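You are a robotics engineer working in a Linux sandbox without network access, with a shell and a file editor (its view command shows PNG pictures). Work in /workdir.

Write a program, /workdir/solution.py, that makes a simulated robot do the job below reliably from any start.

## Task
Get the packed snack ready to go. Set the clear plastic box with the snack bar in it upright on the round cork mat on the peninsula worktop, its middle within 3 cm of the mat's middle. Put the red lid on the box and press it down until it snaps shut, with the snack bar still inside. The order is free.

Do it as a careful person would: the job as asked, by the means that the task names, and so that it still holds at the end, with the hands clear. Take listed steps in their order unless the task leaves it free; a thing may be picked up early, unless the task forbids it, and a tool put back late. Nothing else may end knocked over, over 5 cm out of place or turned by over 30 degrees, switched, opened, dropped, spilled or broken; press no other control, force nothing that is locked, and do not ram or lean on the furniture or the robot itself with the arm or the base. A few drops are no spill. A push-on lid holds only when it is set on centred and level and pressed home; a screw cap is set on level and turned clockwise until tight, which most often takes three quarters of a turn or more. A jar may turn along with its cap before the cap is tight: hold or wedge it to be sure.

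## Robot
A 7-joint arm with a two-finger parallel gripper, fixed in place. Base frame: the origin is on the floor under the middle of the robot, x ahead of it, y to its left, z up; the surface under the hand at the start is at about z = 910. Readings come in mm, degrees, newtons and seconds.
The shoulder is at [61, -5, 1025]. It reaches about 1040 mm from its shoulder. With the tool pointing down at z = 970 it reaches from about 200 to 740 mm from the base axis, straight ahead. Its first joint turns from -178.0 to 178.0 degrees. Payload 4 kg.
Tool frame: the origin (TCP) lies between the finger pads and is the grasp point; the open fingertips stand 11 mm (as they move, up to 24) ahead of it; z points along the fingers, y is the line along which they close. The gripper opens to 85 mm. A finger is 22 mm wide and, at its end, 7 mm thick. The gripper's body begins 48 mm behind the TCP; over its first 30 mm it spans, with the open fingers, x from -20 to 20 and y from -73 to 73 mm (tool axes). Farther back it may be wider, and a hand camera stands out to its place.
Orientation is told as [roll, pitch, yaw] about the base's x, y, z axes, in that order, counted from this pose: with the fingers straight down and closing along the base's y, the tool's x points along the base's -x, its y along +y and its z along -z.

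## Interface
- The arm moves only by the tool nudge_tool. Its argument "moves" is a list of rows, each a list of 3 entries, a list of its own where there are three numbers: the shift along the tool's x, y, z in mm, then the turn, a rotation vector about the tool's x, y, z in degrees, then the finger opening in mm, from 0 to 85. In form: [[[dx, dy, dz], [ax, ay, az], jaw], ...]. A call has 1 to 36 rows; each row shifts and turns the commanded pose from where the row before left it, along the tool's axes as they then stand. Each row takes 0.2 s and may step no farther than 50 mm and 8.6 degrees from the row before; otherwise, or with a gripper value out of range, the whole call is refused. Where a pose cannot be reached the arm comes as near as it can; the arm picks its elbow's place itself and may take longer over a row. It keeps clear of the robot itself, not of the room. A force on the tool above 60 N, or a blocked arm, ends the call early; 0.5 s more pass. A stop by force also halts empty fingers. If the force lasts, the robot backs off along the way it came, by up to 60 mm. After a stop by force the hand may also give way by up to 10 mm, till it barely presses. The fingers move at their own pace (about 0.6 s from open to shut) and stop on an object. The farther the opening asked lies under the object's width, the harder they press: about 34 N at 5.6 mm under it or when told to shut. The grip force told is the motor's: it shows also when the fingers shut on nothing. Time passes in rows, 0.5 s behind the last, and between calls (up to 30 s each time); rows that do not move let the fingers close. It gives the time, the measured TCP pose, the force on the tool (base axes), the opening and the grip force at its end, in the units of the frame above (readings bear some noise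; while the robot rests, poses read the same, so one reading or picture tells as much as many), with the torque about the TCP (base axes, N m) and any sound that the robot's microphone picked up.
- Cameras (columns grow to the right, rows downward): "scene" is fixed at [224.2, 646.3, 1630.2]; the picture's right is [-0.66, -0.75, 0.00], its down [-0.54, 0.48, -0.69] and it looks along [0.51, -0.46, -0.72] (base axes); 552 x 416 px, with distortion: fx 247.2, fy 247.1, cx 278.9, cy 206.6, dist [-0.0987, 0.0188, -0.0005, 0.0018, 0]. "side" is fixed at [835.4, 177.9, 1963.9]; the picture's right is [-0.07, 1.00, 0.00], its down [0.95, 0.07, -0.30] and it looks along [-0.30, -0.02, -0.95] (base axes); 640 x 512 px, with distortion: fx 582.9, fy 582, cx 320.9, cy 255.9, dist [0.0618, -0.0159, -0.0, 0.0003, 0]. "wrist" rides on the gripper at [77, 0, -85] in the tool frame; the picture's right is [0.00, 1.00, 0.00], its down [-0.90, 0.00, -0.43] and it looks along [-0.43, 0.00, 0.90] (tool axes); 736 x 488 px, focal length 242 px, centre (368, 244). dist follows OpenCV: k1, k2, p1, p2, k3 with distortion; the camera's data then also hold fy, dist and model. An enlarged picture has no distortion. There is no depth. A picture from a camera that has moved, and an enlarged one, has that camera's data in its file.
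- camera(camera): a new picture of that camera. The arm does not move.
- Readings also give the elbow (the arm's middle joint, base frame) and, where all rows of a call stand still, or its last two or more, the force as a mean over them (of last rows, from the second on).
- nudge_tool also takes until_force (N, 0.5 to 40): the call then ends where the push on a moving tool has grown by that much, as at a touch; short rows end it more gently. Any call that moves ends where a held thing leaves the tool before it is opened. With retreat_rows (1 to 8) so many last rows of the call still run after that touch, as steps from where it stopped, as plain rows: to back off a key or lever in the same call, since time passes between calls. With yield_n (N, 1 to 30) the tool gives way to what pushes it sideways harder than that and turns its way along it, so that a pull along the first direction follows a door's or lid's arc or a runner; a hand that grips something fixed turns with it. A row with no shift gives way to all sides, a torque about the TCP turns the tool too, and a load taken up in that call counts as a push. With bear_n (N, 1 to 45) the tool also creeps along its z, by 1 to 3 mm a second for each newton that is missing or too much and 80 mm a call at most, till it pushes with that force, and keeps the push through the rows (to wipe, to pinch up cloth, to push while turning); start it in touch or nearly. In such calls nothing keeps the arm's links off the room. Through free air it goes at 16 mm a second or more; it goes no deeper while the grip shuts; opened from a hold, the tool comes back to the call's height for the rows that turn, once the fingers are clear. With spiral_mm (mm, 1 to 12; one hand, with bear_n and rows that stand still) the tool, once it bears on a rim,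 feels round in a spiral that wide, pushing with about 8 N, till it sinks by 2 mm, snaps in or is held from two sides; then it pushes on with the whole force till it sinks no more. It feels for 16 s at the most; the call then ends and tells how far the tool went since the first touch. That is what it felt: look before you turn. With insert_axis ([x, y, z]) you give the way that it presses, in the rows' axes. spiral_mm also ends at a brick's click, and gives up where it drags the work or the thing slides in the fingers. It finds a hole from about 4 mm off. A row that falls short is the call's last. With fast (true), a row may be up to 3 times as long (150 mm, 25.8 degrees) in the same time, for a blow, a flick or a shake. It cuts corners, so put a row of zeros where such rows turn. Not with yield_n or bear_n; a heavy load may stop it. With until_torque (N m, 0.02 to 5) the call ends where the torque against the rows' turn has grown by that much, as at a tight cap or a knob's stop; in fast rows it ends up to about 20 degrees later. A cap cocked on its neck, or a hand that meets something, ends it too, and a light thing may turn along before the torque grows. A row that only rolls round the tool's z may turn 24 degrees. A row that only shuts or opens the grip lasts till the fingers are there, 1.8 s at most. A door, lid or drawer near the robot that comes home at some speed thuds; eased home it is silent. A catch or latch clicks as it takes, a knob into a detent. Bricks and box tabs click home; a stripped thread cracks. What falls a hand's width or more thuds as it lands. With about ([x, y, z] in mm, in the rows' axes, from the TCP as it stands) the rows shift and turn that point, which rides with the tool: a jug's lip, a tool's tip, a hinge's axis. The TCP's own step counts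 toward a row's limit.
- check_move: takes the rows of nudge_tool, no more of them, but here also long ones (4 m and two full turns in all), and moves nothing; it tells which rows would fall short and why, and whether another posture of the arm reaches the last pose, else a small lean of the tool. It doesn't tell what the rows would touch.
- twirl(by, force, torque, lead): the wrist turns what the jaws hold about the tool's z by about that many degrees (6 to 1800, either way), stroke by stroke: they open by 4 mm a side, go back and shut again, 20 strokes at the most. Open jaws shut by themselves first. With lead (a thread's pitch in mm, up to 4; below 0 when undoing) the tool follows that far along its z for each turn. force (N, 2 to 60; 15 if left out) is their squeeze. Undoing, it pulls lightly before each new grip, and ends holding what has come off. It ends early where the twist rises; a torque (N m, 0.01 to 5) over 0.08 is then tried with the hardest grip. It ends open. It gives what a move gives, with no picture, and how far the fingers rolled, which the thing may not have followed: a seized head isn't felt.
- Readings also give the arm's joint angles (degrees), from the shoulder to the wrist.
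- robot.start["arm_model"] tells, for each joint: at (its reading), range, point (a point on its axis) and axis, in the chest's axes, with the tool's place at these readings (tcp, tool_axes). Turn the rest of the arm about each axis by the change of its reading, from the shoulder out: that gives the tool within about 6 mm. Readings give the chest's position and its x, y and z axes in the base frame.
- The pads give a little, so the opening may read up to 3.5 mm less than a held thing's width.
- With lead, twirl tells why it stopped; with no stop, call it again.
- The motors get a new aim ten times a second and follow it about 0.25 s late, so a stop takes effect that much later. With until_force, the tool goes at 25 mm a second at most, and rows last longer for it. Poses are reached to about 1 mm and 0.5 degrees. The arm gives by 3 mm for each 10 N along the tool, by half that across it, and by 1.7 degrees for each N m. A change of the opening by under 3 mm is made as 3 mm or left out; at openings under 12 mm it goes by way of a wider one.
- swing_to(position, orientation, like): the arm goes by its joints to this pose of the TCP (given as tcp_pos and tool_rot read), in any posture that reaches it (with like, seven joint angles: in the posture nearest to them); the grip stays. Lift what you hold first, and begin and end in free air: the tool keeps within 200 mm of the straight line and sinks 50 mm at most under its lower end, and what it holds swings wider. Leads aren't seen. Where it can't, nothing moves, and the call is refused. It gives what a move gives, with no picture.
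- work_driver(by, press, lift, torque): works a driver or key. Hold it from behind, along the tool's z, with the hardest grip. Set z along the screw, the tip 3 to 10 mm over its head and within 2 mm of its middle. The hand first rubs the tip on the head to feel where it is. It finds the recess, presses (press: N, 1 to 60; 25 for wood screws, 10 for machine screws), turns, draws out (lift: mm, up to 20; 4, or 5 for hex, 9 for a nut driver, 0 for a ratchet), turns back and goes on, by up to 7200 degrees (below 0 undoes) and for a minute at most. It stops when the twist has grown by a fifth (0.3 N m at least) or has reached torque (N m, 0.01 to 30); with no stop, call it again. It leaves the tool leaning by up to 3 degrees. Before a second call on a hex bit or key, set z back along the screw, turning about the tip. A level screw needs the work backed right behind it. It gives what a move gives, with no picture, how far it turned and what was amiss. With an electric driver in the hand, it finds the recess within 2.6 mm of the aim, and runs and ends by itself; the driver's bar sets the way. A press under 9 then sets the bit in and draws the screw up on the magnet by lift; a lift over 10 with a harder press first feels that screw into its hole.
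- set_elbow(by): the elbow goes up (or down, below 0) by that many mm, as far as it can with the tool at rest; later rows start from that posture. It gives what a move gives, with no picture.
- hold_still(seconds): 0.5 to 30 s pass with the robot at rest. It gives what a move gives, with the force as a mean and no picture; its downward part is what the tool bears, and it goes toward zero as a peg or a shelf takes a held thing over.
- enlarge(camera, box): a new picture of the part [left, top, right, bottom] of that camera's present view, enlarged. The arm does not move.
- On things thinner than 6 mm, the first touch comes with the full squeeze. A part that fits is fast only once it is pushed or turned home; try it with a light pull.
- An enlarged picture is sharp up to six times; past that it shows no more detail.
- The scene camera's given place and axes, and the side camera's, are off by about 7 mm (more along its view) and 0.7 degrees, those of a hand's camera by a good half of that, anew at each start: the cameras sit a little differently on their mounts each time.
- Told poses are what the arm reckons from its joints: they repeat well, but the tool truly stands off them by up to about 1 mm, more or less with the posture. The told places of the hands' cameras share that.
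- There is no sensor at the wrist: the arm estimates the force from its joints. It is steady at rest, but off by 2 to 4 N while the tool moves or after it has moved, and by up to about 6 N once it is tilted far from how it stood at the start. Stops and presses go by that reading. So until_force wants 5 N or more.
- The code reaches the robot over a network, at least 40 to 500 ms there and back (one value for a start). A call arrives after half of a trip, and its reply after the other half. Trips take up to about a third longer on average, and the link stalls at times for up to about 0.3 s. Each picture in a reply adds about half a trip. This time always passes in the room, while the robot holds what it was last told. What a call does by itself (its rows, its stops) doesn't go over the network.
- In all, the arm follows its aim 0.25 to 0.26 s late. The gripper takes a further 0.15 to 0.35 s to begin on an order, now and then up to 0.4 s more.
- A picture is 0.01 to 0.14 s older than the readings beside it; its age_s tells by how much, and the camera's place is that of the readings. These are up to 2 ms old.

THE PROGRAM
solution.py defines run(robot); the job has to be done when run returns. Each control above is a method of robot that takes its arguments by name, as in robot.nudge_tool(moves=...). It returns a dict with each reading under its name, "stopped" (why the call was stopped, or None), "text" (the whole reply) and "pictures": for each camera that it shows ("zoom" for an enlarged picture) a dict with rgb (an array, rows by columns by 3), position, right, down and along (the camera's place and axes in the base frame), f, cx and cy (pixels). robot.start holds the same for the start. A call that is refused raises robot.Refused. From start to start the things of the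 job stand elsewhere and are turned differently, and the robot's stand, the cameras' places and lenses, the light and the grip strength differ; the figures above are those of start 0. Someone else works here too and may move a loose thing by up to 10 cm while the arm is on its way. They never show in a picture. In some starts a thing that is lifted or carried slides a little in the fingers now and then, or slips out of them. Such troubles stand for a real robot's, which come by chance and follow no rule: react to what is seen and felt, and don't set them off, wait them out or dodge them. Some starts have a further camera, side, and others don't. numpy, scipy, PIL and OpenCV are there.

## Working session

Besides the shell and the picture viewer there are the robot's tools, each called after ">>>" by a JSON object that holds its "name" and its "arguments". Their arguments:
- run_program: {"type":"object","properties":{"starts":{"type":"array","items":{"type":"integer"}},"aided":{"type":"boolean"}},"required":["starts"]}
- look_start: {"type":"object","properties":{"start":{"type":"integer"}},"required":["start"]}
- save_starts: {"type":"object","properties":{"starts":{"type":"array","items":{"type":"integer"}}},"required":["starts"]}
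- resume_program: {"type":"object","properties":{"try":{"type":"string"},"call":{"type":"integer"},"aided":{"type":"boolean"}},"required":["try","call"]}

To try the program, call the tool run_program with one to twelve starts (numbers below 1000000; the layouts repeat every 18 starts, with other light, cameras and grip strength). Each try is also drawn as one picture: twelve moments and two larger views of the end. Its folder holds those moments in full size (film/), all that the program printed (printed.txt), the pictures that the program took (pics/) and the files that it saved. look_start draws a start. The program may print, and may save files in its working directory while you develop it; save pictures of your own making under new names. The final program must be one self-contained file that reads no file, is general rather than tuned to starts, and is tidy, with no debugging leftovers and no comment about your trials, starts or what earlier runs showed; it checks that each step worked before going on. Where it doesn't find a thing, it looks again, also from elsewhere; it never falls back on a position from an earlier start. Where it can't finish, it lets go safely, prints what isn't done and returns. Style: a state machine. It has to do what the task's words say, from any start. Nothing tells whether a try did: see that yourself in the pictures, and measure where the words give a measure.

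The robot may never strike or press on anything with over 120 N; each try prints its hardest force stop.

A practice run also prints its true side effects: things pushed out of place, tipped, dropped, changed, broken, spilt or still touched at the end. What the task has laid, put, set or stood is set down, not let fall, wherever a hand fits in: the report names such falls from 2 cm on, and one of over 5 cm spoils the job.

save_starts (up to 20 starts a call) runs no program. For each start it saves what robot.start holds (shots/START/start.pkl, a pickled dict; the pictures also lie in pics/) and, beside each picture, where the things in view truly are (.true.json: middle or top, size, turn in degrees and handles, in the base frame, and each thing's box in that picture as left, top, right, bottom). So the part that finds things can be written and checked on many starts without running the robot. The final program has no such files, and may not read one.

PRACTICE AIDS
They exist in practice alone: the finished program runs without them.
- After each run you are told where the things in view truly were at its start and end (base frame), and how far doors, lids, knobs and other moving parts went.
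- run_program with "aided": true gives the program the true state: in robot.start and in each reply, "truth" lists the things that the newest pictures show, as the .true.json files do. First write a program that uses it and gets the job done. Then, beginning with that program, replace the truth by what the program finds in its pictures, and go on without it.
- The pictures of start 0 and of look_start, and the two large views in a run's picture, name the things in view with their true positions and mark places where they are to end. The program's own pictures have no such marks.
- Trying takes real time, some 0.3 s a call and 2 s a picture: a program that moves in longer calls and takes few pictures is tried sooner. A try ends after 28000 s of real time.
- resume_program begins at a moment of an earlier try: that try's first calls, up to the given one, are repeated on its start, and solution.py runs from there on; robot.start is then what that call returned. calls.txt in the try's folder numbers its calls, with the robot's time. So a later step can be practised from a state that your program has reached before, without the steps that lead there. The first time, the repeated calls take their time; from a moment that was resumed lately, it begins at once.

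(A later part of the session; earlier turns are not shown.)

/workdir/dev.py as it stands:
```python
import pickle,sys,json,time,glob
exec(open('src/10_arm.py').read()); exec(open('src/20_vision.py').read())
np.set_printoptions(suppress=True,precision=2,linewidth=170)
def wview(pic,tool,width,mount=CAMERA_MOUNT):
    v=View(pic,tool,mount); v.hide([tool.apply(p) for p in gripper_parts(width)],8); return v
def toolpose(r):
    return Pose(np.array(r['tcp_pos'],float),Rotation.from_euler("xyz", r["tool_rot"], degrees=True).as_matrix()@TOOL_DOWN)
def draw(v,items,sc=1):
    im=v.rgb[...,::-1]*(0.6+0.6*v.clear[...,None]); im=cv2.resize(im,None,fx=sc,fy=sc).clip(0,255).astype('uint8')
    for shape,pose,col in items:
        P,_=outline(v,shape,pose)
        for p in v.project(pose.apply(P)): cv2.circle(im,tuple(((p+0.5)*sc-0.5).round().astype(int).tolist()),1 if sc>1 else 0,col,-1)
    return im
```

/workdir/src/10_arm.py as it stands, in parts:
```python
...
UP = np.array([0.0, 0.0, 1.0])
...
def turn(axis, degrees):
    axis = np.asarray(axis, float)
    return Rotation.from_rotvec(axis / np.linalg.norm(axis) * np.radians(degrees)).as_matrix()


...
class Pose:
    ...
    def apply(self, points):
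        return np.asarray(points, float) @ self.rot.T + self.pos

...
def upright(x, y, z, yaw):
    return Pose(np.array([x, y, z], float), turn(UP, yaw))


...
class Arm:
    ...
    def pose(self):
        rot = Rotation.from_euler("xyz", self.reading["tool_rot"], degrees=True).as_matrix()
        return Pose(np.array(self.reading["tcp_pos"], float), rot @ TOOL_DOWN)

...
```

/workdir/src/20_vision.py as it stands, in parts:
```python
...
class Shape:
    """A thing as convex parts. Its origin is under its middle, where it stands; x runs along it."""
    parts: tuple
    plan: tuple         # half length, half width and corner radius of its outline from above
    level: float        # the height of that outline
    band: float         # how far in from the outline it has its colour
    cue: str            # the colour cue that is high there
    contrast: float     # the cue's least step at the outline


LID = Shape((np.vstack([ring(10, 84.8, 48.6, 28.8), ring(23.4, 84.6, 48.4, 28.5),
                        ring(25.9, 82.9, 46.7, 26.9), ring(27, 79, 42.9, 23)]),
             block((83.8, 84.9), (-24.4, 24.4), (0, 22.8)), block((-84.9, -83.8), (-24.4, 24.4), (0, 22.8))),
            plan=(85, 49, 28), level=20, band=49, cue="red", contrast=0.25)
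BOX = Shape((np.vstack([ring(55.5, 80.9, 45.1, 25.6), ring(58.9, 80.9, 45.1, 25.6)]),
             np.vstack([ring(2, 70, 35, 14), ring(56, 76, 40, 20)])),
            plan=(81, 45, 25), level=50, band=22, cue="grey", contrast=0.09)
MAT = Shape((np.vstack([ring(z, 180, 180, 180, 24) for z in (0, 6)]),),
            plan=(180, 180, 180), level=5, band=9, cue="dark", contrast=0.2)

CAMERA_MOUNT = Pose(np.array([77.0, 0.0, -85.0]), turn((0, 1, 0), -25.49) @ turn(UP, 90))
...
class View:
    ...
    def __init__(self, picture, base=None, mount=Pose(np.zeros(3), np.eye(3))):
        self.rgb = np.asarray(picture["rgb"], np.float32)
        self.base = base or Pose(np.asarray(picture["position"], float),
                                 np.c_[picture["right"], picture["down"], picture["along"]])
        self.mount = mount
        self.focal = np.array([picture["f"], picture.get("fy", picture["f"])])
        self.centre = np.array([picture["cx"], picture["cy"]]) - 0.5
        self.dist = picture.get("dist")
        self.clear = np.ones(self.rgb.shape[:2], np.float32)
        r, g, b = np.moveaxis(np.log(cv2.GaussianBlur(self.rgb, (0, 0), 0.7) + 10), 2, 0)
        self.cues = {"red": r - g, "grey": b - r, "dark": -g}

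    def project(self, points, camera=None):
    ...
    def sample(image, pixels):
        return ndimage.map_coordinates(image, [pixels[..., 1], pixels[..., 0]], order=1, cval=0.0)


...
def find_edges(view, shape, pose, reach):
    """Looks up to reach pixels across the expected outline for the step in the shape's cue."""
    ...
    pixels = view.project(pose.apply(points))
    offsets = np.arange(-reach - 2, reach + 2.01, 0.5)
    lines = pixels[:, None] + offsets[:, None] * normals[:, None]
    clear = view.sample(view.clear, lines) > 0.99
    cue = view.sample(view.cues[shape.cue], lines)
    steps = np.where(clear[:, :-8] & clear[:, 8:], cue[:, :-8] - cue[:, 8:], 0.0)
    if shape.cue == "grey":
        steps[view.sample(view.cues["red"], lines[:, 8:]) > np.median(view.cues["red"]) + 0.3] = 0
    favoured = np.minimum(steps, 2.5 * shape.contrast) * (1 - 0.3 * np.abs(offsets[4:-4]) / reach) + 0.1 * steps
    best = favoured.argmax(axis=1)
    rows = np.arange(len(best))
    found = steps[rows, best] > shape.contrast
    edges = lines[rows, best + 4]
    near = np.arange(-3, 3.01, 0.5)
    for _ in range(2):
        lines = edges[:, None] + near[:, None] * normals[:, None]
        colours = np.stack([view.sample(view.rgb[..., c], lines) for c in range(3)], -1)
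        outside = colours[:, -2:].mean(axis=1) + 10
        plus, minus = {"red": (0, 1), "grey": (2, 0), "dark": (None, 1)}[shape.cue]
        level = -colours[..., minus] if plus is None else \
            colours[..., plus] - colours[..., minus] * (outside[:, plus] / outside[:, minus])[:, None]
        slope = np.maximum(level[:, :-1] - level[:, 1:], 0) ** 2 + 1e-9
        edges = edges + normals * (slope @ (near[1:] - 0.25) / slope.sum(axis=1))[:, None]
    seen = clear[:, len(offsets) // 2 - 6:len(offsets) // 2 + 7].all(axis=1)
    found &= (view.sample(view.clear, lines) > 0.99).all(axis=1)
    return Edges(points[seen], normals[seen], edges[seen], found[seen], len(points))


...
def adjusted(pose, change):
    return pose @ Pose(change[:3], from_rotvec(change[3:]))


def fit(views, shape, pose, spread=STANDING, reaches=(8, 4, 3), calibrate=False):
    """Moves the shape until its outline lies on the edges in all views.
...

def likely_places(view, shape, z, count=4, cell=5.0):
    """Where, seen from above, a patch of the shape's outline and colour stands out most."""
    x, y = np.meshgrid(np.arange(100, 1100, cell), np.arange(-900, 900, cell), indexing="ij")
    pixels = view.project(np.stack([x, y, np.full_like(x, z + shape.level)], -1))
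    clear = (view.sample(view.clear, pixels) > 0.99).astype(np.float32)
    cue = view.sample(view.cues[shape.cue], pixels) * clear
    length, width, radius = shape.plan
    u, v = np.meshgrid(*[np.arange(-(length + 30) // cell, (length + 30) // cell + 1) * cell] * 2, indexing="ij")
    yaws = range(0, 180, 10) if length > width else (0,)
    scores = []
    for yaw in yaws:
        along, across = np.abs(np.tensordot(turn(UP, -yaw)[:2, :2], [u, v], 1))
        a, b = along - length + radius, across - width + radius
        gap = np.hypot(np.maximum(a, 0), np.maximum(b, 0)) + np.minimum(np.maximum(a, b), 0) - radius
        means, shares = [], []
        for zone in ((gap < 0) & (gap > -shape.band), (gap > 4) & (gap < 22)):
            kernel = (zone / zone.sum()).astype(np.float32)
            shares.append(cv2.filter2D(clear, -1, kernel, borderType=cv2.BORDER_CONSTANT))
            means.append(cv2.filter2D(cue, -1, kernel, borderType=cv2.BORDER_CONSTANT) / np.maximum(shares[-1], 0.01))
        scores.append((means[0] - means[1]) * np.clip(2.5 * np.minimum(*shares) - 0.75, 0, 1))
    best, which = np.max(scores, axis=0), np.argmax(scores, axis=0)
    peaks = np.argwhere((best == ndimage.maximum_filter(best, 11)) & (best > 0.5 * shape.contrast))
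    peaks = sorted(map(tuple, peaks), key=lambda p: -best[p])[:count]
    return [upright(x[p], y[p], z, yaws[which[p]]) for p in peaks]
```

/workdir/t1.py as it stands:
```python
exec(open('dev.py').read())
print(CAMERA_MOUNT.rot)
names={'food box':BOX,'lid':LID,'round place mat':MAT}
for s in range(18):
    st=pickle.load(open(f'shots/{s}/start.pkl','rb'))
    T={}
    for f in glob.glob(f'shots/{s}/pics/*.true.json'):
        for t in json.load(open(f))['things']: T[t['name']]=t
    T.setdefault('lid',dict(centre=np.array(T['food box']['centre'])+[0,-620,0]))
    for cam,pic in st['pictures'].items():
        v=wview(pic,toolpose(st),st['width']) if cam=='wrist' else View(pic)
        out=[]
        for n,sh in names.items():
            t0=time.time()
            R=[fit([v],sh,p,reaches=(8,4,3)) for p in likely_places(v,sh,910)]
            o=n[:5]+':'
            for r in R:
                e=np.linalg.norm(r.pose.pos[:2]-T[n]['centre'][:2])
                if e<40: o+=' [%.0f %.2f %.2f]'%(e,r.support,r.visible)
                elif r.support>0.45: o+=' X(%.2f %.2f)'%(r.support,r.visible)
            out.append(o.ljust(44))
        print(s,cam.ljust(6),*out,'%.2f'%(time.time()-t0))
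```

```bash
cd /workdir && python - <<'EOF'
s=open('src/20_vision.py').read()
s=s.replace('''    band: float         # how far in from the outline it has its colour
    cue: str            # the colour cue that is high there
    contrast: float     # the cue's least step at the outline
''','''    bands: tuple        # (cue, from, to): a colour cue stands out between these depths within the outline

    @property
    def cue(self):
        return self.bands[0][0]


CONTRAST = {"red": 0.25, "grey": 0.09, "dark": 0.2}     # the least step of a cue that counts as an edge
''')
s=s.replace('level=20, band=49, cue="red", contrast=0.25','level=20, bands=(("red", 0, 15), ("red", 15, 49))')
s=s.replace('level=50, band=22, cue="grey", contrast=0.09','level=30, bands=(("grey", 0, 18), ("red", 25, 45))')
s=s.replace('level=5, band=9, cue="dark", contrast=0.2','level=5, bands=(("dark", 0, 9),)')
s=s.replace('2.5 * shape.contrast','2.5 * CONTRAST[shape.cue]').replace('> shape.contrast','> CONTRAST[shape.cue]')
a=s.index('def likely_places')
s=s[:a]+'''def likely_places(view, shape, z, count=4, cell=5.0):
    """Where, seen from above, a patch of the shape's outline and colours stands out most."""
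    x, y = np.meshgrid(np.arange(100, 1100, cell), np.arange(-900, 900, cell), indexing="ij")
    pixels = view.project(np.stack([x, y, np.full_like(x, z + shape.level)], -1))
    clear = (view.sample(view.clear, pixels) > 0.99).astype(np.float32)
    cues = {cue: view.sample(view.cues[cue], pixels) * clear for cue, _, _ in shape.bands}
    length, width, radius = shape.plan
    u, v = np.meshgrid(*[np.arange(-((length + 30) // cell), (length + 30) // cell + 1) * cell] * 2, indexing="ij")

    def mean(image, zone):
        return cv2.filter2D(image, -1, (zone / zone.sum()).astype(np.float32), borderType=cv2.BORDER_CONSTANT)

    yaws = range(0, 180, 10) if length > width else (0,)
    scores = []
    for yaw in yaws:
        along, across = np.abs(np.tensordot(turn(UP, -yaw)[:2, :2], [u, v], 1))
        a, b = along - length + radius, across - width + radius
        depth = radius - np.hypot(np.maximum(a, 0), np.maximum(b, 0)) - np.minimum(np.maximum(a, b), 0)
        around = (depth < -4) & (depth > -22)
        marks = []
        for cue, first, last in shape.bands:
            zones = ((depth >= first) & (depth <= last), around)
            shares = [np.maximum(mean(clear, zone), 0.01) for zone in zones]
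            inner, outer = (mean(cues[cue], zone) / share for zone, share in zip(zones, shares))
            marks.append((inner - outer) / CONTRAST[cue] * np.clip(2.5 * np.minimum(*shares) - 0.75, 0, 1))
        scores.append(np.prod(np.maximum(marks, 0), axis=0) ** (1 / len(marks)))
    best, which = np.max(scores, axis=0), np.argmax(scores, axis=0)
    peaks = np.argwhere((best == ndimage.maximum_filter(best, 11)) & (best > 0.4))
    peaks = sorted(map(tuple, peaks), key=lambda p: -best[p])[:count]
    return [(upright(x[p], y[p], z, yaws[which[p]]),best[p]) for p in peaks]
'''
open('src/20_vision.py','w').write(s)
s=open('t1.py').read()
s=s.replace("R=[fit([v],sh,p,reaches=(8,4,3)) for p in","R=[(fit([v],sh,p,(300,300,10,0,0,90),reaches=(8,4,3)),sc) for p,sc in").replace("for r in R","for r,sc in R").replace("[%.0f %.2f %.2f]'%(e,","[%.1f %.0f %.2f %.2f]'%(sc,e,").replace("elif r.support>0.45: o+=' X(%.2f %.2f)'%(","elif r.support>0.45 or sc>1: o+=' X(%.1f %.2f %.2f)'%(sc,").replace('44','50')
open('t1.py','w').write(s)
EOF
python t1.py
```

```text
[[ 0.   -0.9  -0.43]
 [ 1.    0.    0.  ]
 [ 0.   -0.43  0.9 ]]
0 scene  food : [2.3 9 1.00 1.00]                           lid: [2.5 20 1.00 1.00]                            round: [1.6 13 0.84 1.00] X(1.5 0.27 1.00) X(1.3 0.26 1.00) X(1.3 0.31 1.00) 0.10
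0 wrist  food :                                             lid: [3.0 2 1.00 0.83]                             round: [3.4 2 0.99 0.82]                           0.10
0 side   food : [1.7 8 1.00 1.00]                           lid: [2.9 8 0.98 1.00]                             round: [3.6 6 0.99 1.00] X(1.8 0.13 1.00) X(1.4 0.18 1.00) X(1.3 0.10 1.00) 0.10
1 scene  food : [1.2 28 1.00 1.00]                          lid: [2.9 18 1.00 1.00]                            round: [2.3 18 0.94 1.00] X(0.8 0.56 0.83)         0.17
1 wrist  food : [0.5 3 0.97 0.38]                           lid: [2.7 4 1.00 0.98]                             round:                                             0.09
1 side   food : [1.5 10 1.00 1.00] X(0.4 0.46 0.42)         lid: [3.0 8 1.00 1.00]                             round: [3.4 6 1.00 1.00] X(1.2 0.16 1.00) X(1.2 0.19 1.00) X(1.1 0.11 1.00) 0.09
2 scene  food : [1.8 10 1.00 1.00] X(1.0 0.00 0.00)         lid: [2.2 17 0.74 1.00]                            round: [2.7 16 0.98 1.00] X(1.0 0.33 1.00)         0.14
2 wrist  food : [1.8 3 0.98 0.65]                           lid: [3.0 3 0.98 0.93]                             round: [3.5 5 1.00 0.79]                           0.08
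2 side   food : [1.8 8 1.00 1.00]                           lid: [3.0 13 1.00 1.00]                            round: [4.0 7 1.00 1.00] X(1.5 0.17 1.00) X(1.3 0.09 1.00) X(1.2 0.09 1.00) 0.08
3 scene  food : [2.3 10 1.00 1.00] X(0.8 0.47 1.00)         lid: [2.5 11 0.95 1.00]                            round: [2.7 9 0.97 1.00] X(1.5 0.27 1.00) X(1.3 0.26 1.00) X(1.2 0.19 1.00) 0.07
3 wrist  food : [0.6 8 1.00 0.52]                           lid: [2.6 3 0.99 0.78]                             round: [3.0 5 1.00 0.68]                           0.08
3 side   food : [1.9 3 1.00 1.00]                           lid: [2.9 8 0.99 1.00]                             round: [3.0 2 1.00 1.00] X(1.5 0.22 1.00) X(1.3 0.21 1.00) X(1.1 0.15 1.00) 0.09
4 scene  food : X(1.3 0.00 0.00)                            lid: [2.4 17 0.92 1.00]                            round: [1.9 21 0.96 1.00] X(1.7 0.28 1.00) X(1.3 0.46 1.00) X(1.1 0.43 1.00) 0.07
4 wrist  food :                                             lid:                                               round: [1.4 5 0.91 0.47]                           0.14
4 side   food : [2.3 8 1.00 1.00]                           lid: [2.8 8 1.00 1.00]                             round: [3.3 8 0.97 1.00] X(1.6 0.20 1.00)          0.08
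5 scene  food : [1.3 8 0.98 1.00]                           lid: [2.1 15 1.00 1.00]                            round: [1.5 9 0.56 1.00]                           0.11
5 wrist  food : [1.1 4 1.00 0.94]                           lid: X(1.3 0.34 0.71) X(1.1 0.39 0.57)             round:                                             0.08
5 side   food : [1.7 5 1.00 1.00]                           lid: [3.0 7 0.98 1.00]                             round: [3.5 3 1.00 1.00] X(2.0 0.22 1.00) X(1.9 0.16 1.00) X(1.2 0.16 0.75) 0.09
6 scene  food : [0.9 17 0.93 1.00]                          lid: [2.9 8 0.92 1.00]                             round: [3.0 10 1.00 1.00]                          0.07
6 wrist  food : [1.6 13 0.97 0.72]                          lid: [3.0 7 1.00 0.96]                             round: [3.7 6 1.00 0.91]                           0.09
6 side   food : [2.2 0 0.98 1.00]                           lid: [3.1 5 1.00 1.00]                             round: [2.4 3 0.66 1.00]                           0.09
7 scene  food : [2.3 18 1.00 1.00]                          lid: [2.6 25 0.98 1.00]                            round: [2.1 20 1.00 1.00] X(1.1 0.18 0.66)         0.07
7 wrist  food :                                             lid: [3.1 2 0.99 1.00]                             round: [3.4 1 0.90 0.77]                           0.09
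7 side   food : [1.9 3 1.00 1.00]                           lid: [3.0 2 0.99 1.00]                             round: [3.5 1 1.00 1.00]                           0.09
8 scene  food : [1.3 8 1.00 1.00]                           lid: [2.8 2 0.98 1.00]                             round: [2.5 3 0.99 1.00] X(1.4 0.28 0.75)          0.07
8 wrist  food : [1.6 9 1.00 0.54]                           lid: [2.9 5 0.99 1.00]                             round: [3.5 5 0.99 0.79]                           0.08
8 side   food : [1.6 3 1.00 1.00]                           lid: [2.9 2 1.00 1.00]                             round: [3.8 3 1.00 1.00] X(1.4 0.13 1.00) X(1.4 0.18 1.00) X(1.2 0.22 1.00) 0.08
9 scene  food : [1.0 25 1.00 1.00]                          lid: [2.8 15 0.98 1.00]                            round: [2.2 17 0.89 1.00] X(1.0 0.16 1.00)         0.07
9 wrist  food :                                             lid: [2.5 3 0.95 0.66]                             round: [1.6 4 1.00 0.48]                           0.08
9 side   food : [1.8 3 1.00 1.00]                           lid: [3.0 3 1.00 1.00]                             round: [3.8 4 1.00 1.00] X(1.8 0.23 1.00) X(1.5 0.19 1.00) X(1.3 0.12 1.00) 0.09
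10 scene  food : [1.0 6 1.00 1.00]                           lid: [2.8 1 0.98 1.00]                             round: [2.4 1 0.91 1.00]                           0.08
10 wrist  food : [1.9 3 0.98 1.00]                           lid: [3.1 1 0.98 1.00]                             round: [2.2 1 0.93 0.88]                           0.09
10 side   food : [1.9 5 1.00 1.00]                           lid: [3.0 8 0.96 1.00]                             round: [3.0 6 0.90 1.00] X(1.0 0.16 1.00)          0.08
11 scene  food : [1.8 12 1.00 1.00]                          lid: [2.7 12 0.96 1.00]                            round: [2.6 13 1.00 1.00]                          0.07
11 wrist  food :                                             lid: [3.2 6 1.00 1.00]                             round: [2.6 6 0.95 0.63]                           0.09
11 side   food : [1.9 10 0.98 1.00] X(1.2 0.41 1.00)         lid: [2.9 10 0.89 1.00]                            round: [3.6 10 1.00 1.00] X(1.1 0.09 1.00) X(1.0 0.18 1.00) 0.08
12 scene  food : [2.1 22 1.00 1.00] X(0.4 0.46 1.00)         lid: [2.2 24 0.97 1.00]                            round: [1.6 25 0.93 1.00] X(1.1 0.13 1.00)         0.07
12 wrist  food :                                             lid: [2.7 5 1.00 1.00]                             round: [2.8 8 0.95 0.80]                           0.07
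12 side   food : [2.1 5 1.00 1.00]                           lid: [2.7 7 0.98 1.00]                             round: [2.3 9 0.97 1.00] X(1.3 0.00 0.00)          0.07
13 scene  food : [2.2 8 1.00 1.00]                           lid: [2.2 21 0.94 1.00]                            round: [1.7 19 0.87 1.00] X(1.3 0.35 1.00)         0.07
13 wrist  food : [2.1 4 0.99 0.82]                           lid: [2.7 3 1.00 0.94]                             round: [2.4 5 0.98 0.82]                           0.08
13 side   food : [1.8 5 1.00 1.00]                           lid: [2.8 5 0.99 1.00]                             round: [3.2 4 1.00 1.00] X(1.2 0.13 1.00)          0.09
14 scene  food : [1.6 9 1.00 1.00]                           lid: [2.2 17 0.95 1.00]                            round: [3.1 7 0.95 1.00]                           0.07
14 wrist  food : [1.9 5 0.95 0.82]                           lid: [3.1 4 0.99 1.00]                             round: [3.1 4 0.95 0.77]                           0.09
14 side   food : [2.3 3 1.00 1.00]                           lid: [2.4 4 0.69 1.00]                             round: [1.7 6 0.67 1.00] X(1.3 0.24 1.00) X(1.2 0.16 1.00) X(1.1 0.34 1.00) 0.08
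15 scene  food : [0.6 15 1.00 1.00]                          lid: X(1.9 0.97 1.00)                              round: X(1.1 0.64 1.00)                            0.06
15 wrist  food : [0.6 7 0.99 0.83]                           lid: X(1.8 0.39 0.77)                              round:                                             0.06
15 side   food : [1.9 6 1.00 1.00] [1.0 36 0.45 1.00]        lid: [2.9 6 0.98 1.00]                             round: [3.2 7 1.00 1.00] X(1.0 0.18 1.00) X(1.0 0.16 0.72) 0.08
16 scene  food : [2.2 6 1.00 1.00] X(0.7 0.73 1.00)          lid: [2.5 3 1.00 1.00]                             round: [2.4 5 1.00 1.00] X(1.3 0.29 1.00) X(1.2 0.18 1.00) X(1.1 0.24 1.00) 0.07
16 wrist  food : [0.4 3 1.00 0.84]                           lid: [2.0 6 0.93 0.86]                             round: X(1.1 0.21 0.70)                            0.08
16 side   food : [2.2 5 1.00 1.00] X(1.0 0.38 0.90)          lid: [2.7 5 1.00 1.00]                             round: [2.8 8 1.00 1.00] X(1.5 0.27 1.00) X(1.1 0.11 1.00) 0.08
17 scene  food : [1.5 15 1.00 1.00]                          lid: [2.3 22 0.97 1.00]                            round: [2.2 23 0.92 1.00]                          0.07
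17 wrist  food : [2.2 5 1.00 0.91]                           lid: [2.8 2 1.00 0.82]                             round: [2.9 4 1.00 0.83]                           0.08
17 side   food : [1.8 4 1.00 1.00]                           lid: [3.0 2 1.00 1.00]                             round: [4.0 8 1.00 1.00] X(2.1 0.22 1.00) X(1.1 0.14 1.00) X(1.0 0.15 1.00) 0.09
```

```bash
cd /workdir && cat > t2.py <<'EOF'
exec(open('dev.py').read())
names={'food box':BOX,'lid':LID,'round place mat':MAT}
ims=[]
for s in [1,2,7,10,15]:
    D=pickle.load(open(f'runs/010_start{s}/data.pkl','rb'))
    T={t['name']:t for d in D for t in d['truth']}
    for d in D:
        if d['tag']=='jaw': continue
        v=wview(d['pic'],Pose(d['pos'],d['rot']),d['width'])
        out=[]; items=[]
        for n,sh in names.items():
            t0=time.time()
            R=[(fit([v],sh,p,(300,300,10,0,0,90),reaches=(12,6,3)),sc) for p,sc in likely_places(v,sh,910)]
            o=n[:5]+':'
            for r,sc in R:
                e=np.linalg.norm(r.pose.pos[:2]-T[n]['centre'][:2])
                if e<40: o+=' [%.1f %.0f %.2f %.2f]'%(sc,e,r.support,r.visible); items.append((sh,r.pose,(0,255,0)))
                elif r.support>0.45: o+=' X(%.1f %.2f %.2f)'%(sc,r.support,r.visible); items.append((sh,r.pose,(255,0,255)))
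            out.append(o.ljust(45))
        print(s,d['tag'].ljust(6),*out,'%.2f'%(time.time()-t0))
        if d['tag']=='survey': ims.append(draw(v,items))
cv2.imwrite('pics/a.png',np.vstack([np.hstack(ims[:2]),np.hstack(ims[3:5])]))
EOF
python t2.py
```

```text
1 survey food : [1.9 7 0.99 1.00]                      lid: [3.1 3 1.00 0.78]                        round: [3.2 5 1.00 1.00]                      0.08
1 box    food : [1.9 3 1.00 0.92]                      lid:                                          round:                                        0.10
1 box    food : [1.9 3 1.00 0.91]                      lid:                                          round:                                        0.09
1 box    food : [1.9 4 1.00 1.00]                      lid:                                          round:                                        0.09
1 box    food : [1.9 3 1.00 1.00]                      lid:                                          round:                                        0.09
1 box    food : [2.2 4 0.99 1.00]                      lid:                                          round:                                        0.10
1 mat    food :                                        lid:                                          round: [2.5 5 0.99 0.83]                      0.05
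1 mat    food : [1.3 6 0.93 0.94]                      lid: [0.8 23 0.26 0.52]                       round: [2.5 3 1.00 0.91]                      0.08
1 mat    food :                                        lid:                                          round: [2.4 1 1.00 0.82]                      0.05
1 lid    food :                                        lid: [3.3 3 0.99 1.00]                        round:                                        0.10
1 lid    food :                                        lid: [3.2 3 1.00 0.92]                        round:                                        0.11
1 lid    food :                                        lid: [3.2 4 0.99 1.00]                        round: [1.4 3 1.00 0.33]                      0.11
1 lid    food :                                        lid: [3.3 4 1.00 0.92]                        round:                                        0.08
1 lid    food :                                        lid: [3.2 3 0.98 1.00]                        round:                                        0.08
2 survey food : [2.0 4 0.99 1.00]                      lid: [3.1 3 1.00 1.00]                        round: [3.6 4 1.00 0.96]                      0.08
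2 box    food : [2.0 3 1.00 0.95]                      lid:                                          round:                                        0.10
2 box    food : [2.1 3 1.00 0.92]                      lid:                                          round:                                        0.08
2 box    food : [2.0 3 1.00 1.00]                      lid: [0.8 3 1.00 0.41]                        round: [2.4 4 0.99 0.60]                      0.09
2 box    food : [2.1 4 1.00 1.00]                      lid:                                          round: [0.8 6 1.00 0.40]                      0.09
2 box    food : [2.2 4 1.00 1.00]                      lid:                                          round: [3.3 5 1.00 0.62]                      0.10
2 mat    food :                                        lid: [3.0 5 1.00 0.78]                        round: [4.0 5 1.00 0.88]                      0.10
2 mat    food : [1.6 3 0.94 1.00]                      lid: [3.0 4 1.00 1.00]                        round: [4.0 4 1.00 0.90]                      0.09
2 mat    food : [1.7 3 1.00 0.72]                      lid:                                          round: [3.8 4 1.00 0.89]                      0.10
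2 lid    food :                                        lid: [3.2 3 1.00 1.00]                        round: [0.6 6 1.00 0.39]                      0.10
2 lid    food :                                        lid: [3.3 3 1.00 0.96]                        round:                                        0.08
2 lid    food :                                        lid: [3.2 4 1.00 1.00]                        round: [1.5 4 1.00 0.51]                      0.09
2 lid    food :                                        lid: [3.3 4 1.00 0.93]                        round:                                        0.12
2 lid    food :                                        lid: [3.2 4 0.99 1.00]                        round:                                        0.12
7 survey food : [1.9 4 0.99 1.00]                      lid: [1.9 2 1.00 0.54]                        round: [3.8 1 1.00 1.00]                      0.08
7 box    food : [2.1 3 1.00 0.93]                      lid:                                          round:                                        0.10
7 box    food : [2.0 3 1.00 0.91]                      lid:                                          round:                                        0.08
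7 box    food : [2.1 3 1.00 1.00]                      lid:                                          round: [0.5 4 1.00 0.46]                      0.09
7 box    food : [2.2 2 1.00 1.00]                      lid:                                          round:                                        0.09
7 box    food : [2.6 2 1.00 1.00]                      lid:                                          round:                                        0.09
7 mat    food :                                        lid: [0.9 2 1.00 0.41]                        round: [3.4 2 1.00 0.91]                      0.09
7 mat    food : [1.5 2 0.96 1.00]                      lid: [3.0 3 1.00 0.76]                        round: [4.0 1 1.00 0.92]                      0.08
7 mat    food :                                        lid:                                          round: [3.7 1 1.00 0.96]                      0.05
7 lid    food :                                        lid: [3.2 3 0.83 1.00]                        round:                                        0.10
7 lid    food :                                        lid: [3.2 3 0.99 0.95]                        round:                                        0.10
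7 lid    food :                                        lid: [3.2 2 1.00 1.00]                        round: [1.2 3 0.96 0.45]                      0.09
7 lid    food :                                        lid: [3.2 2 0.98 0.92]                        round:                                        0.09
7 lid    food :                                        lid: [3.2 2 1.00 1.00]                        round:                                        0.10
10 survey food : [1.7 2 1.00 1.00]                      lid: [2.8 5 0.98 0.73]                        round: [2.8 4 0.95 0.89]                      0.08
10 box    food : [1.9 0 1.00 0.95]                      lid:                                          round:                                        0.09
10 box    food : [1.8 0 1.00 0.92]                      lid:                                          round:                                        0.05
10 box    food : [2.0 1 1.00 1.00]                      lid:                                          round: [2.1 2 0.95 0.65]                      0.09
10 box    food : [2.0 1 1.00 1.00]                      lid:                                          round: [1.7 2 0.98 0.57]                      0.09
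10 box    food : [2.2 1 1.00 1.00]                      lid:                                          round: [2.8 3 0.99 0.67]                      0.09
10 mat    food :                                        lid: [2.3 0 0.96 0.62]                        round: [2.2 1 0.96 0.95]                      0.09
10 mat    food : [1.6 4 0.98 0.69]                      lid: [3.0 0 0.99 0.93]                        round: [2.4 1 0.96 1.00]                      0.09
10 mat    food : [1.4 5 1.00 0.60]                      lid:                                          round: [2.5 1 0.98 1.00]                      0.09
10 lid    food :                                        lid: [3.0 0 0.81 1.00]                        round:                                        0.10
10 lid    food :                                        lid: [3.0 1 0.79 0.93]                        round:                                        0.10
10 lid    food :                                        lid: [2.9 1 1.00 1.00]                        round: [0.5 0 0.88 0.45]                      0.09
10 lid    food :                                        lid: [3.0 1 0.98 0.94]                        round:                                        0.10
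10 lid    food :                                        lid: [3.0 0 0.98 1.00]                        round:                                        0.09
15 survey food : [2.1 5 1.00 1.00]                      lid: [3.1 2 0.99 1.00]                        round: [2.5 4 1.00 1.00]                      0.09
15 box    food : [1.9 6 1.00 0.93]                      lid:                                          round:                                        0.06
15 box    food : [1.9 6 1.00 0.92]                      lid:                                          round:                                        0.05
15 box    food : [1.9 5 1.00 1.00]                      lid: [0.8 5 0.90 0.51]                        round: [1.5 4 0.99 0.53]                      0.08
15 box    food : [2.1 5 1.00 0.97]                      lid:                                          round:                                        0.11
15 box    food : [2.3 5 1.00 1.00]                      lid:                                          round:                                        0.10
15 mat    food :                                        lid:                                          round: [3.1 5 0.97 0.81]                      0.05
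15 mat    food :                                        lid:                                          round: [2.8 3 1.00 0.80]                      0.05
15 mat    food :                                        lid:                                          round: [3.3 8 0.91 0.84]                      0.05
15 lid    food :                                        lid: [3.1 6 0.77 1.00]                        round:                                        0.09
15 lid    food :                                        lid: [3.1 6 0.97 0.96]                        round:                                        0.07
15 lid    food :                                        lid: [3.0 6 0.99 1.00]                        round: [1.3 6 0.98 0.44]                      0.10
15 lid    food :                                        lid: [3.1 5 0.98 0.92]                        round:                                        0.22
15 lid    food :                                        lid: [3.0 6 1.00 1.00]                        round:                                        0.10
```

View /workdir/pics/a.png

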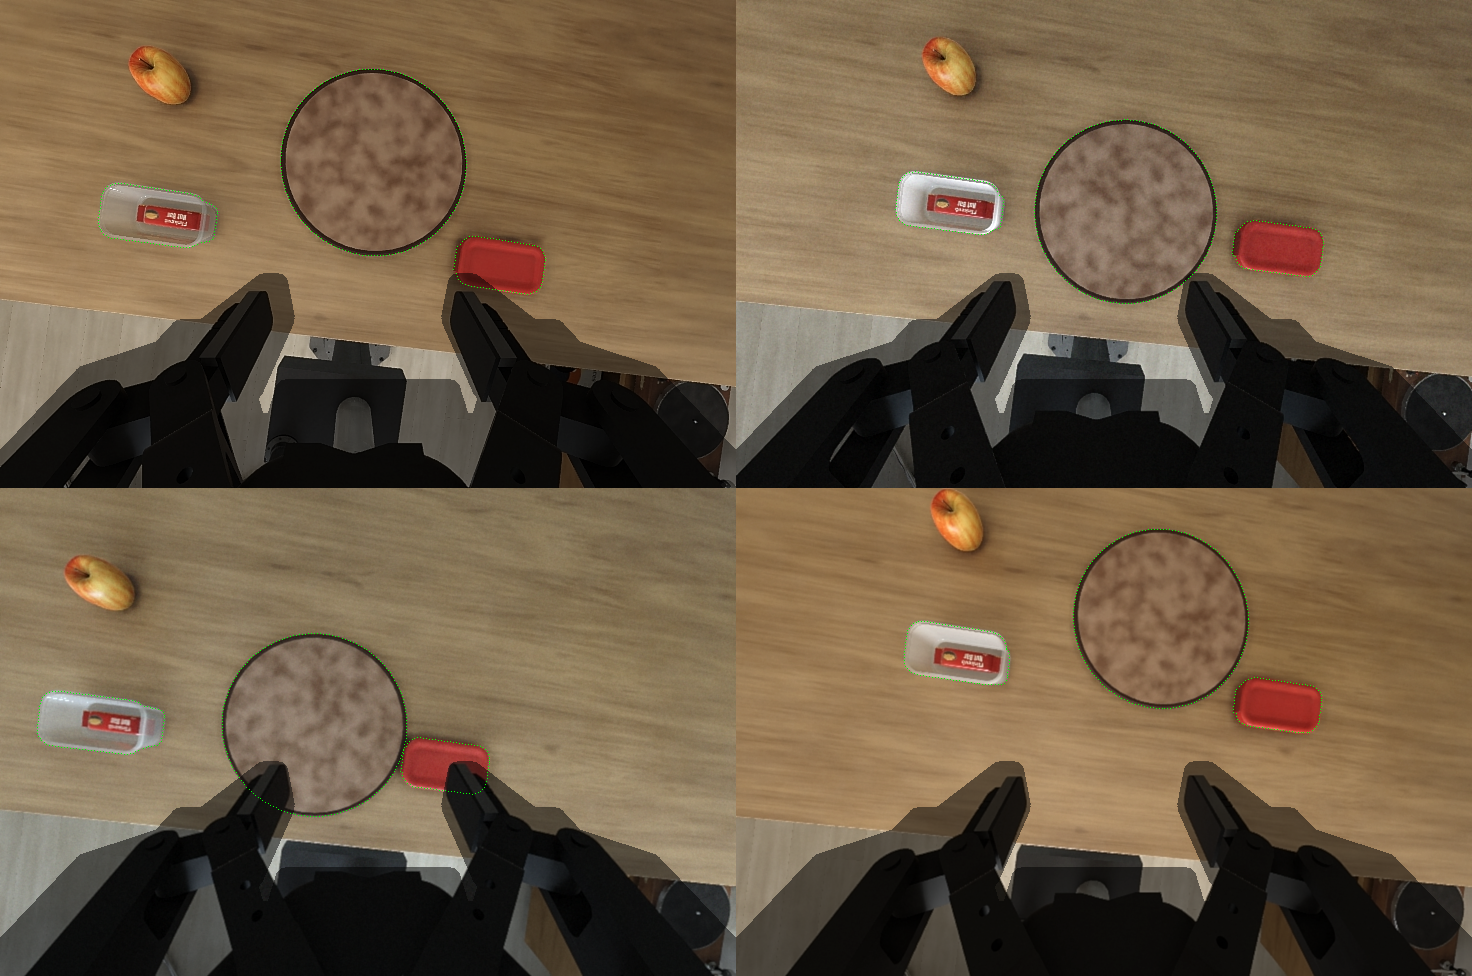

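```bash
cd /workdir && cat > t3.py <<'EOF'
exec(open('dev.py').read())
lp,bp,X=pickle.load(open('ba_B.pkl','rb'))
ims=[]
for s,k in [(10,0),(10,1),(15,0),(7,0),(10,3),(2,1)]:
    D=[d for d in pickle.load(open(f'runs/010_start{s}/data.pkl','rb')) if d['tag']=='lid']
    T={t['name']:t for d in D for t in d['truth']}
    d=D[k]
    v=wview(d['pic'],Pose(d['pos'],d['rot']),d['width'],adjusted(CAMERA_MOUNT,X[s][:6]))
    a=np.r_[T['lid']['centre'][:2],90]+X[s][9:12]; pose=upright(a[0],a[1],910,a[2])
    im=cv2.resize((v.rgb[...,::-1]*1.4).clip(0,255).astype('uint8'),None,fx=3,fy=3,interpolation=cv2.INTER_CUBIC)
    e=find_edges(v,LID,pose,3)
    for p in v.project(pose.apply(e.points)): cv2.circle(im,tuple(((p+0.5)*3-0.5).round().astype(int).tolist()),1,(0,255,0),-1)
    for p in e.pixels[e.found]: cv2.circle(im,tuple(((p+0.5)*3-0.5).round().astype(int).tolist()),1,(255,255,0),-1)
    c=(v.project(pose.apply([0,0,20]))*3).astype(int)
    ims.append(im[max(c[1]-370,0):][:700,c[0]-280:c[0]+280])
cv2.imwrite('pics/a.png',np.vstack([np.hstack(ims[:3]),np.hstack(ims[3:])]))
EOF
python t3.py
```

```text
(no output)
```

View /workdir/pics/a.png

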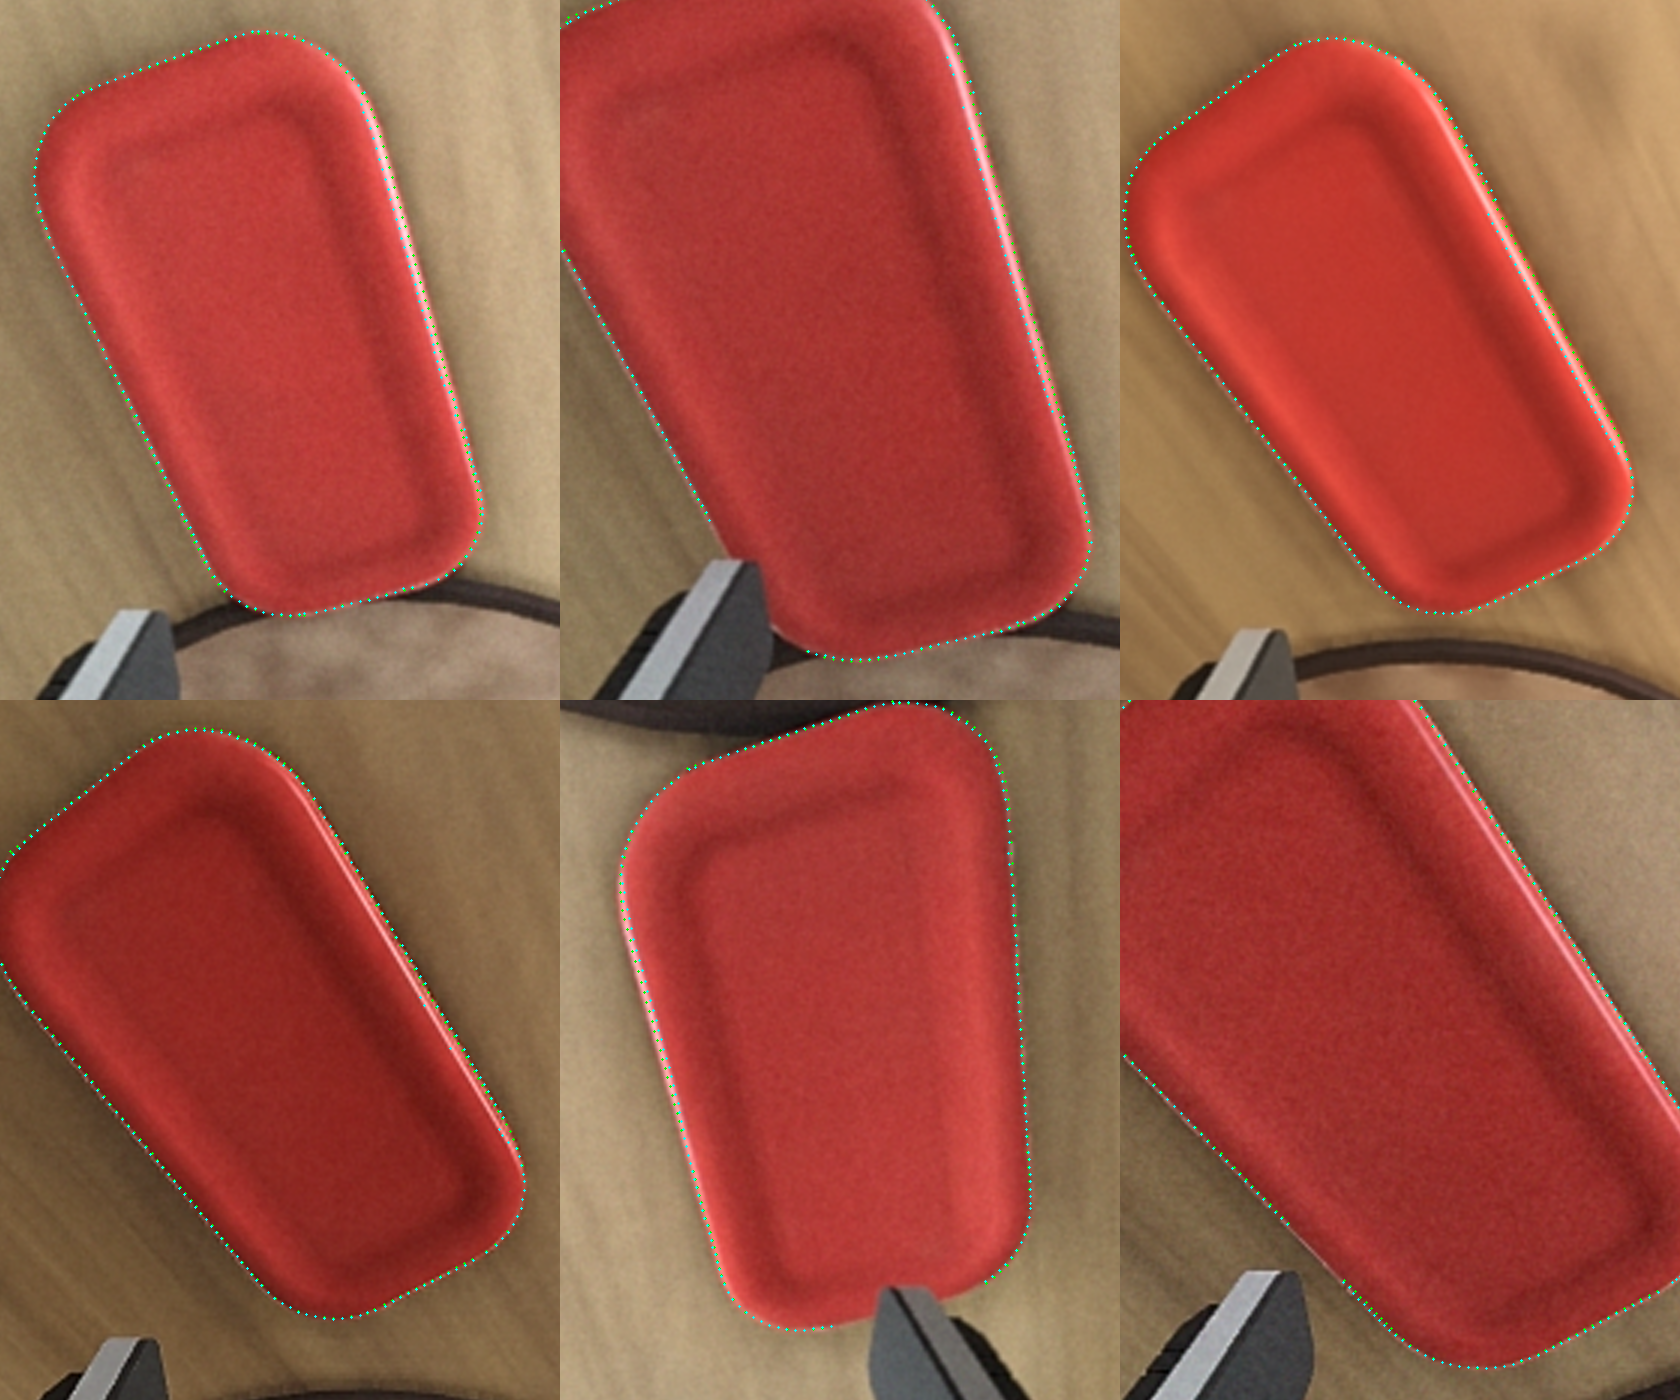

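```bash
cd /workdir && python - <<'EOF'
s=open('src/20_vision.py').read()
a=s.index('    near = np.arange(-3, 3.01, 0.5)'); b=s.index('    seen = clear[')
s=s[:a]+'''    for window in (4, 3, 2.5):
        near = np.arange(-window, window + 0.01, 0.5)
        lines = edges[:, None] + near[:, None] * normals[:, None]
        r, g, b = (view.sample(view.rgb[..., c], lines) for c in range(3))
        r_out, g_out, b_out = (c[:, -2:].mean(axis=1, keepdims=True) + 10 for c in (r, g, b))
        level = {"red": b - g + MU * (r - g * r_out / g_out),      # nearly blind to white highlights
                 "grey": b - r * b_out / r_out, "dark": -g}[shape.cue]
        slope = np.maximum(level[:, :-1] - level[:, 1:], 0) ** 2 + 1e-9
        edges = edges + normals * (slope @ (near[1:] - 0.25) / slope.sum(axis=1))[:, None]
'''+s[b:]
s=s.replace("self.rgb = np.asarray(picture[\"rgb\"], np.float32)","self.rgb = cv2.GaussianBlur(np.asarray(picture[\"rgb\"], np.float32), (0, 0), 0.7)").replace("np.log(cv2.GaussianBlur(self.rgb, (0, 0), 0.7) + 10)","np.log(self.rgb + 10)")
s=s.replace("CONTRAST = {","MU = 0.2\nCONTRAST = {")
open('src/20_vision.py','w').write(s)
EOF
cat > t4.py <<'EOF'
exec(open('dev.py').read())
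lp,bp,X=pickle.load(open('ba_B.pkl','rb'))
for MU in (0.05,0.1,0.2,0.3,0.5,3):
  out=[]
  for s in (1,2,7,10,15):
    D=[d for d in pickle.load(open(f'runs/010_start{s}/data.pkl','rb')) if d['tag']=='lid']
    T={t['name']:t for d in D for t in d['truth']}
    V=[wview(d['pic'],Pose(d['pos'],d['rot']),d['width'],adjusted(CAMERA_MOUNT,X[s][:6])) for d in D]
    a=np.r_[T['lid']['centre'][:2],90]+X[s][9:12]; pose=upright(a[0],a[1],910,a[2])
    pose=fit(V,LID,pose,calibrate=True).pose
    R=[]
    for v in V:
        e=find_edges(v,LID,pose,3); R.append(((e.pixels-v.project(pose.apply(e.points)))*e.normals).sum(1)[e.found])
    R=np.concatenate(R); out+=[R.mean(),R.std()]
  print(MU,np.array(out))
EOF
python t4.py; python t3.py
```

```text
0.05 [0.06 0.35 0.12 0.5  0.07 0.42 0.16 0.9  0.15 0.47]
0.1 [0.05 0.33 0.1  0.45 0.06 0.39 0.1  0.67 0.13 0.43]
0.2 [0.05 0.32 0.09 0.4  0.05 0.37 0.07 0.51 0.11 0.4 ]
0.3 [0.04 0.32 0.08 0.37 0.04 0.36 0.06 0.44 0.04 0.59]
0.5 [ 0.04  0.32  0.07  0.35  0.03  0.37 -0.01  0.52 -0.01  0.71]
3 [ 0.04  0.33  0.05  0.32 -0.02  0.46 -0.22  0.83 -0.08  0.81]
```

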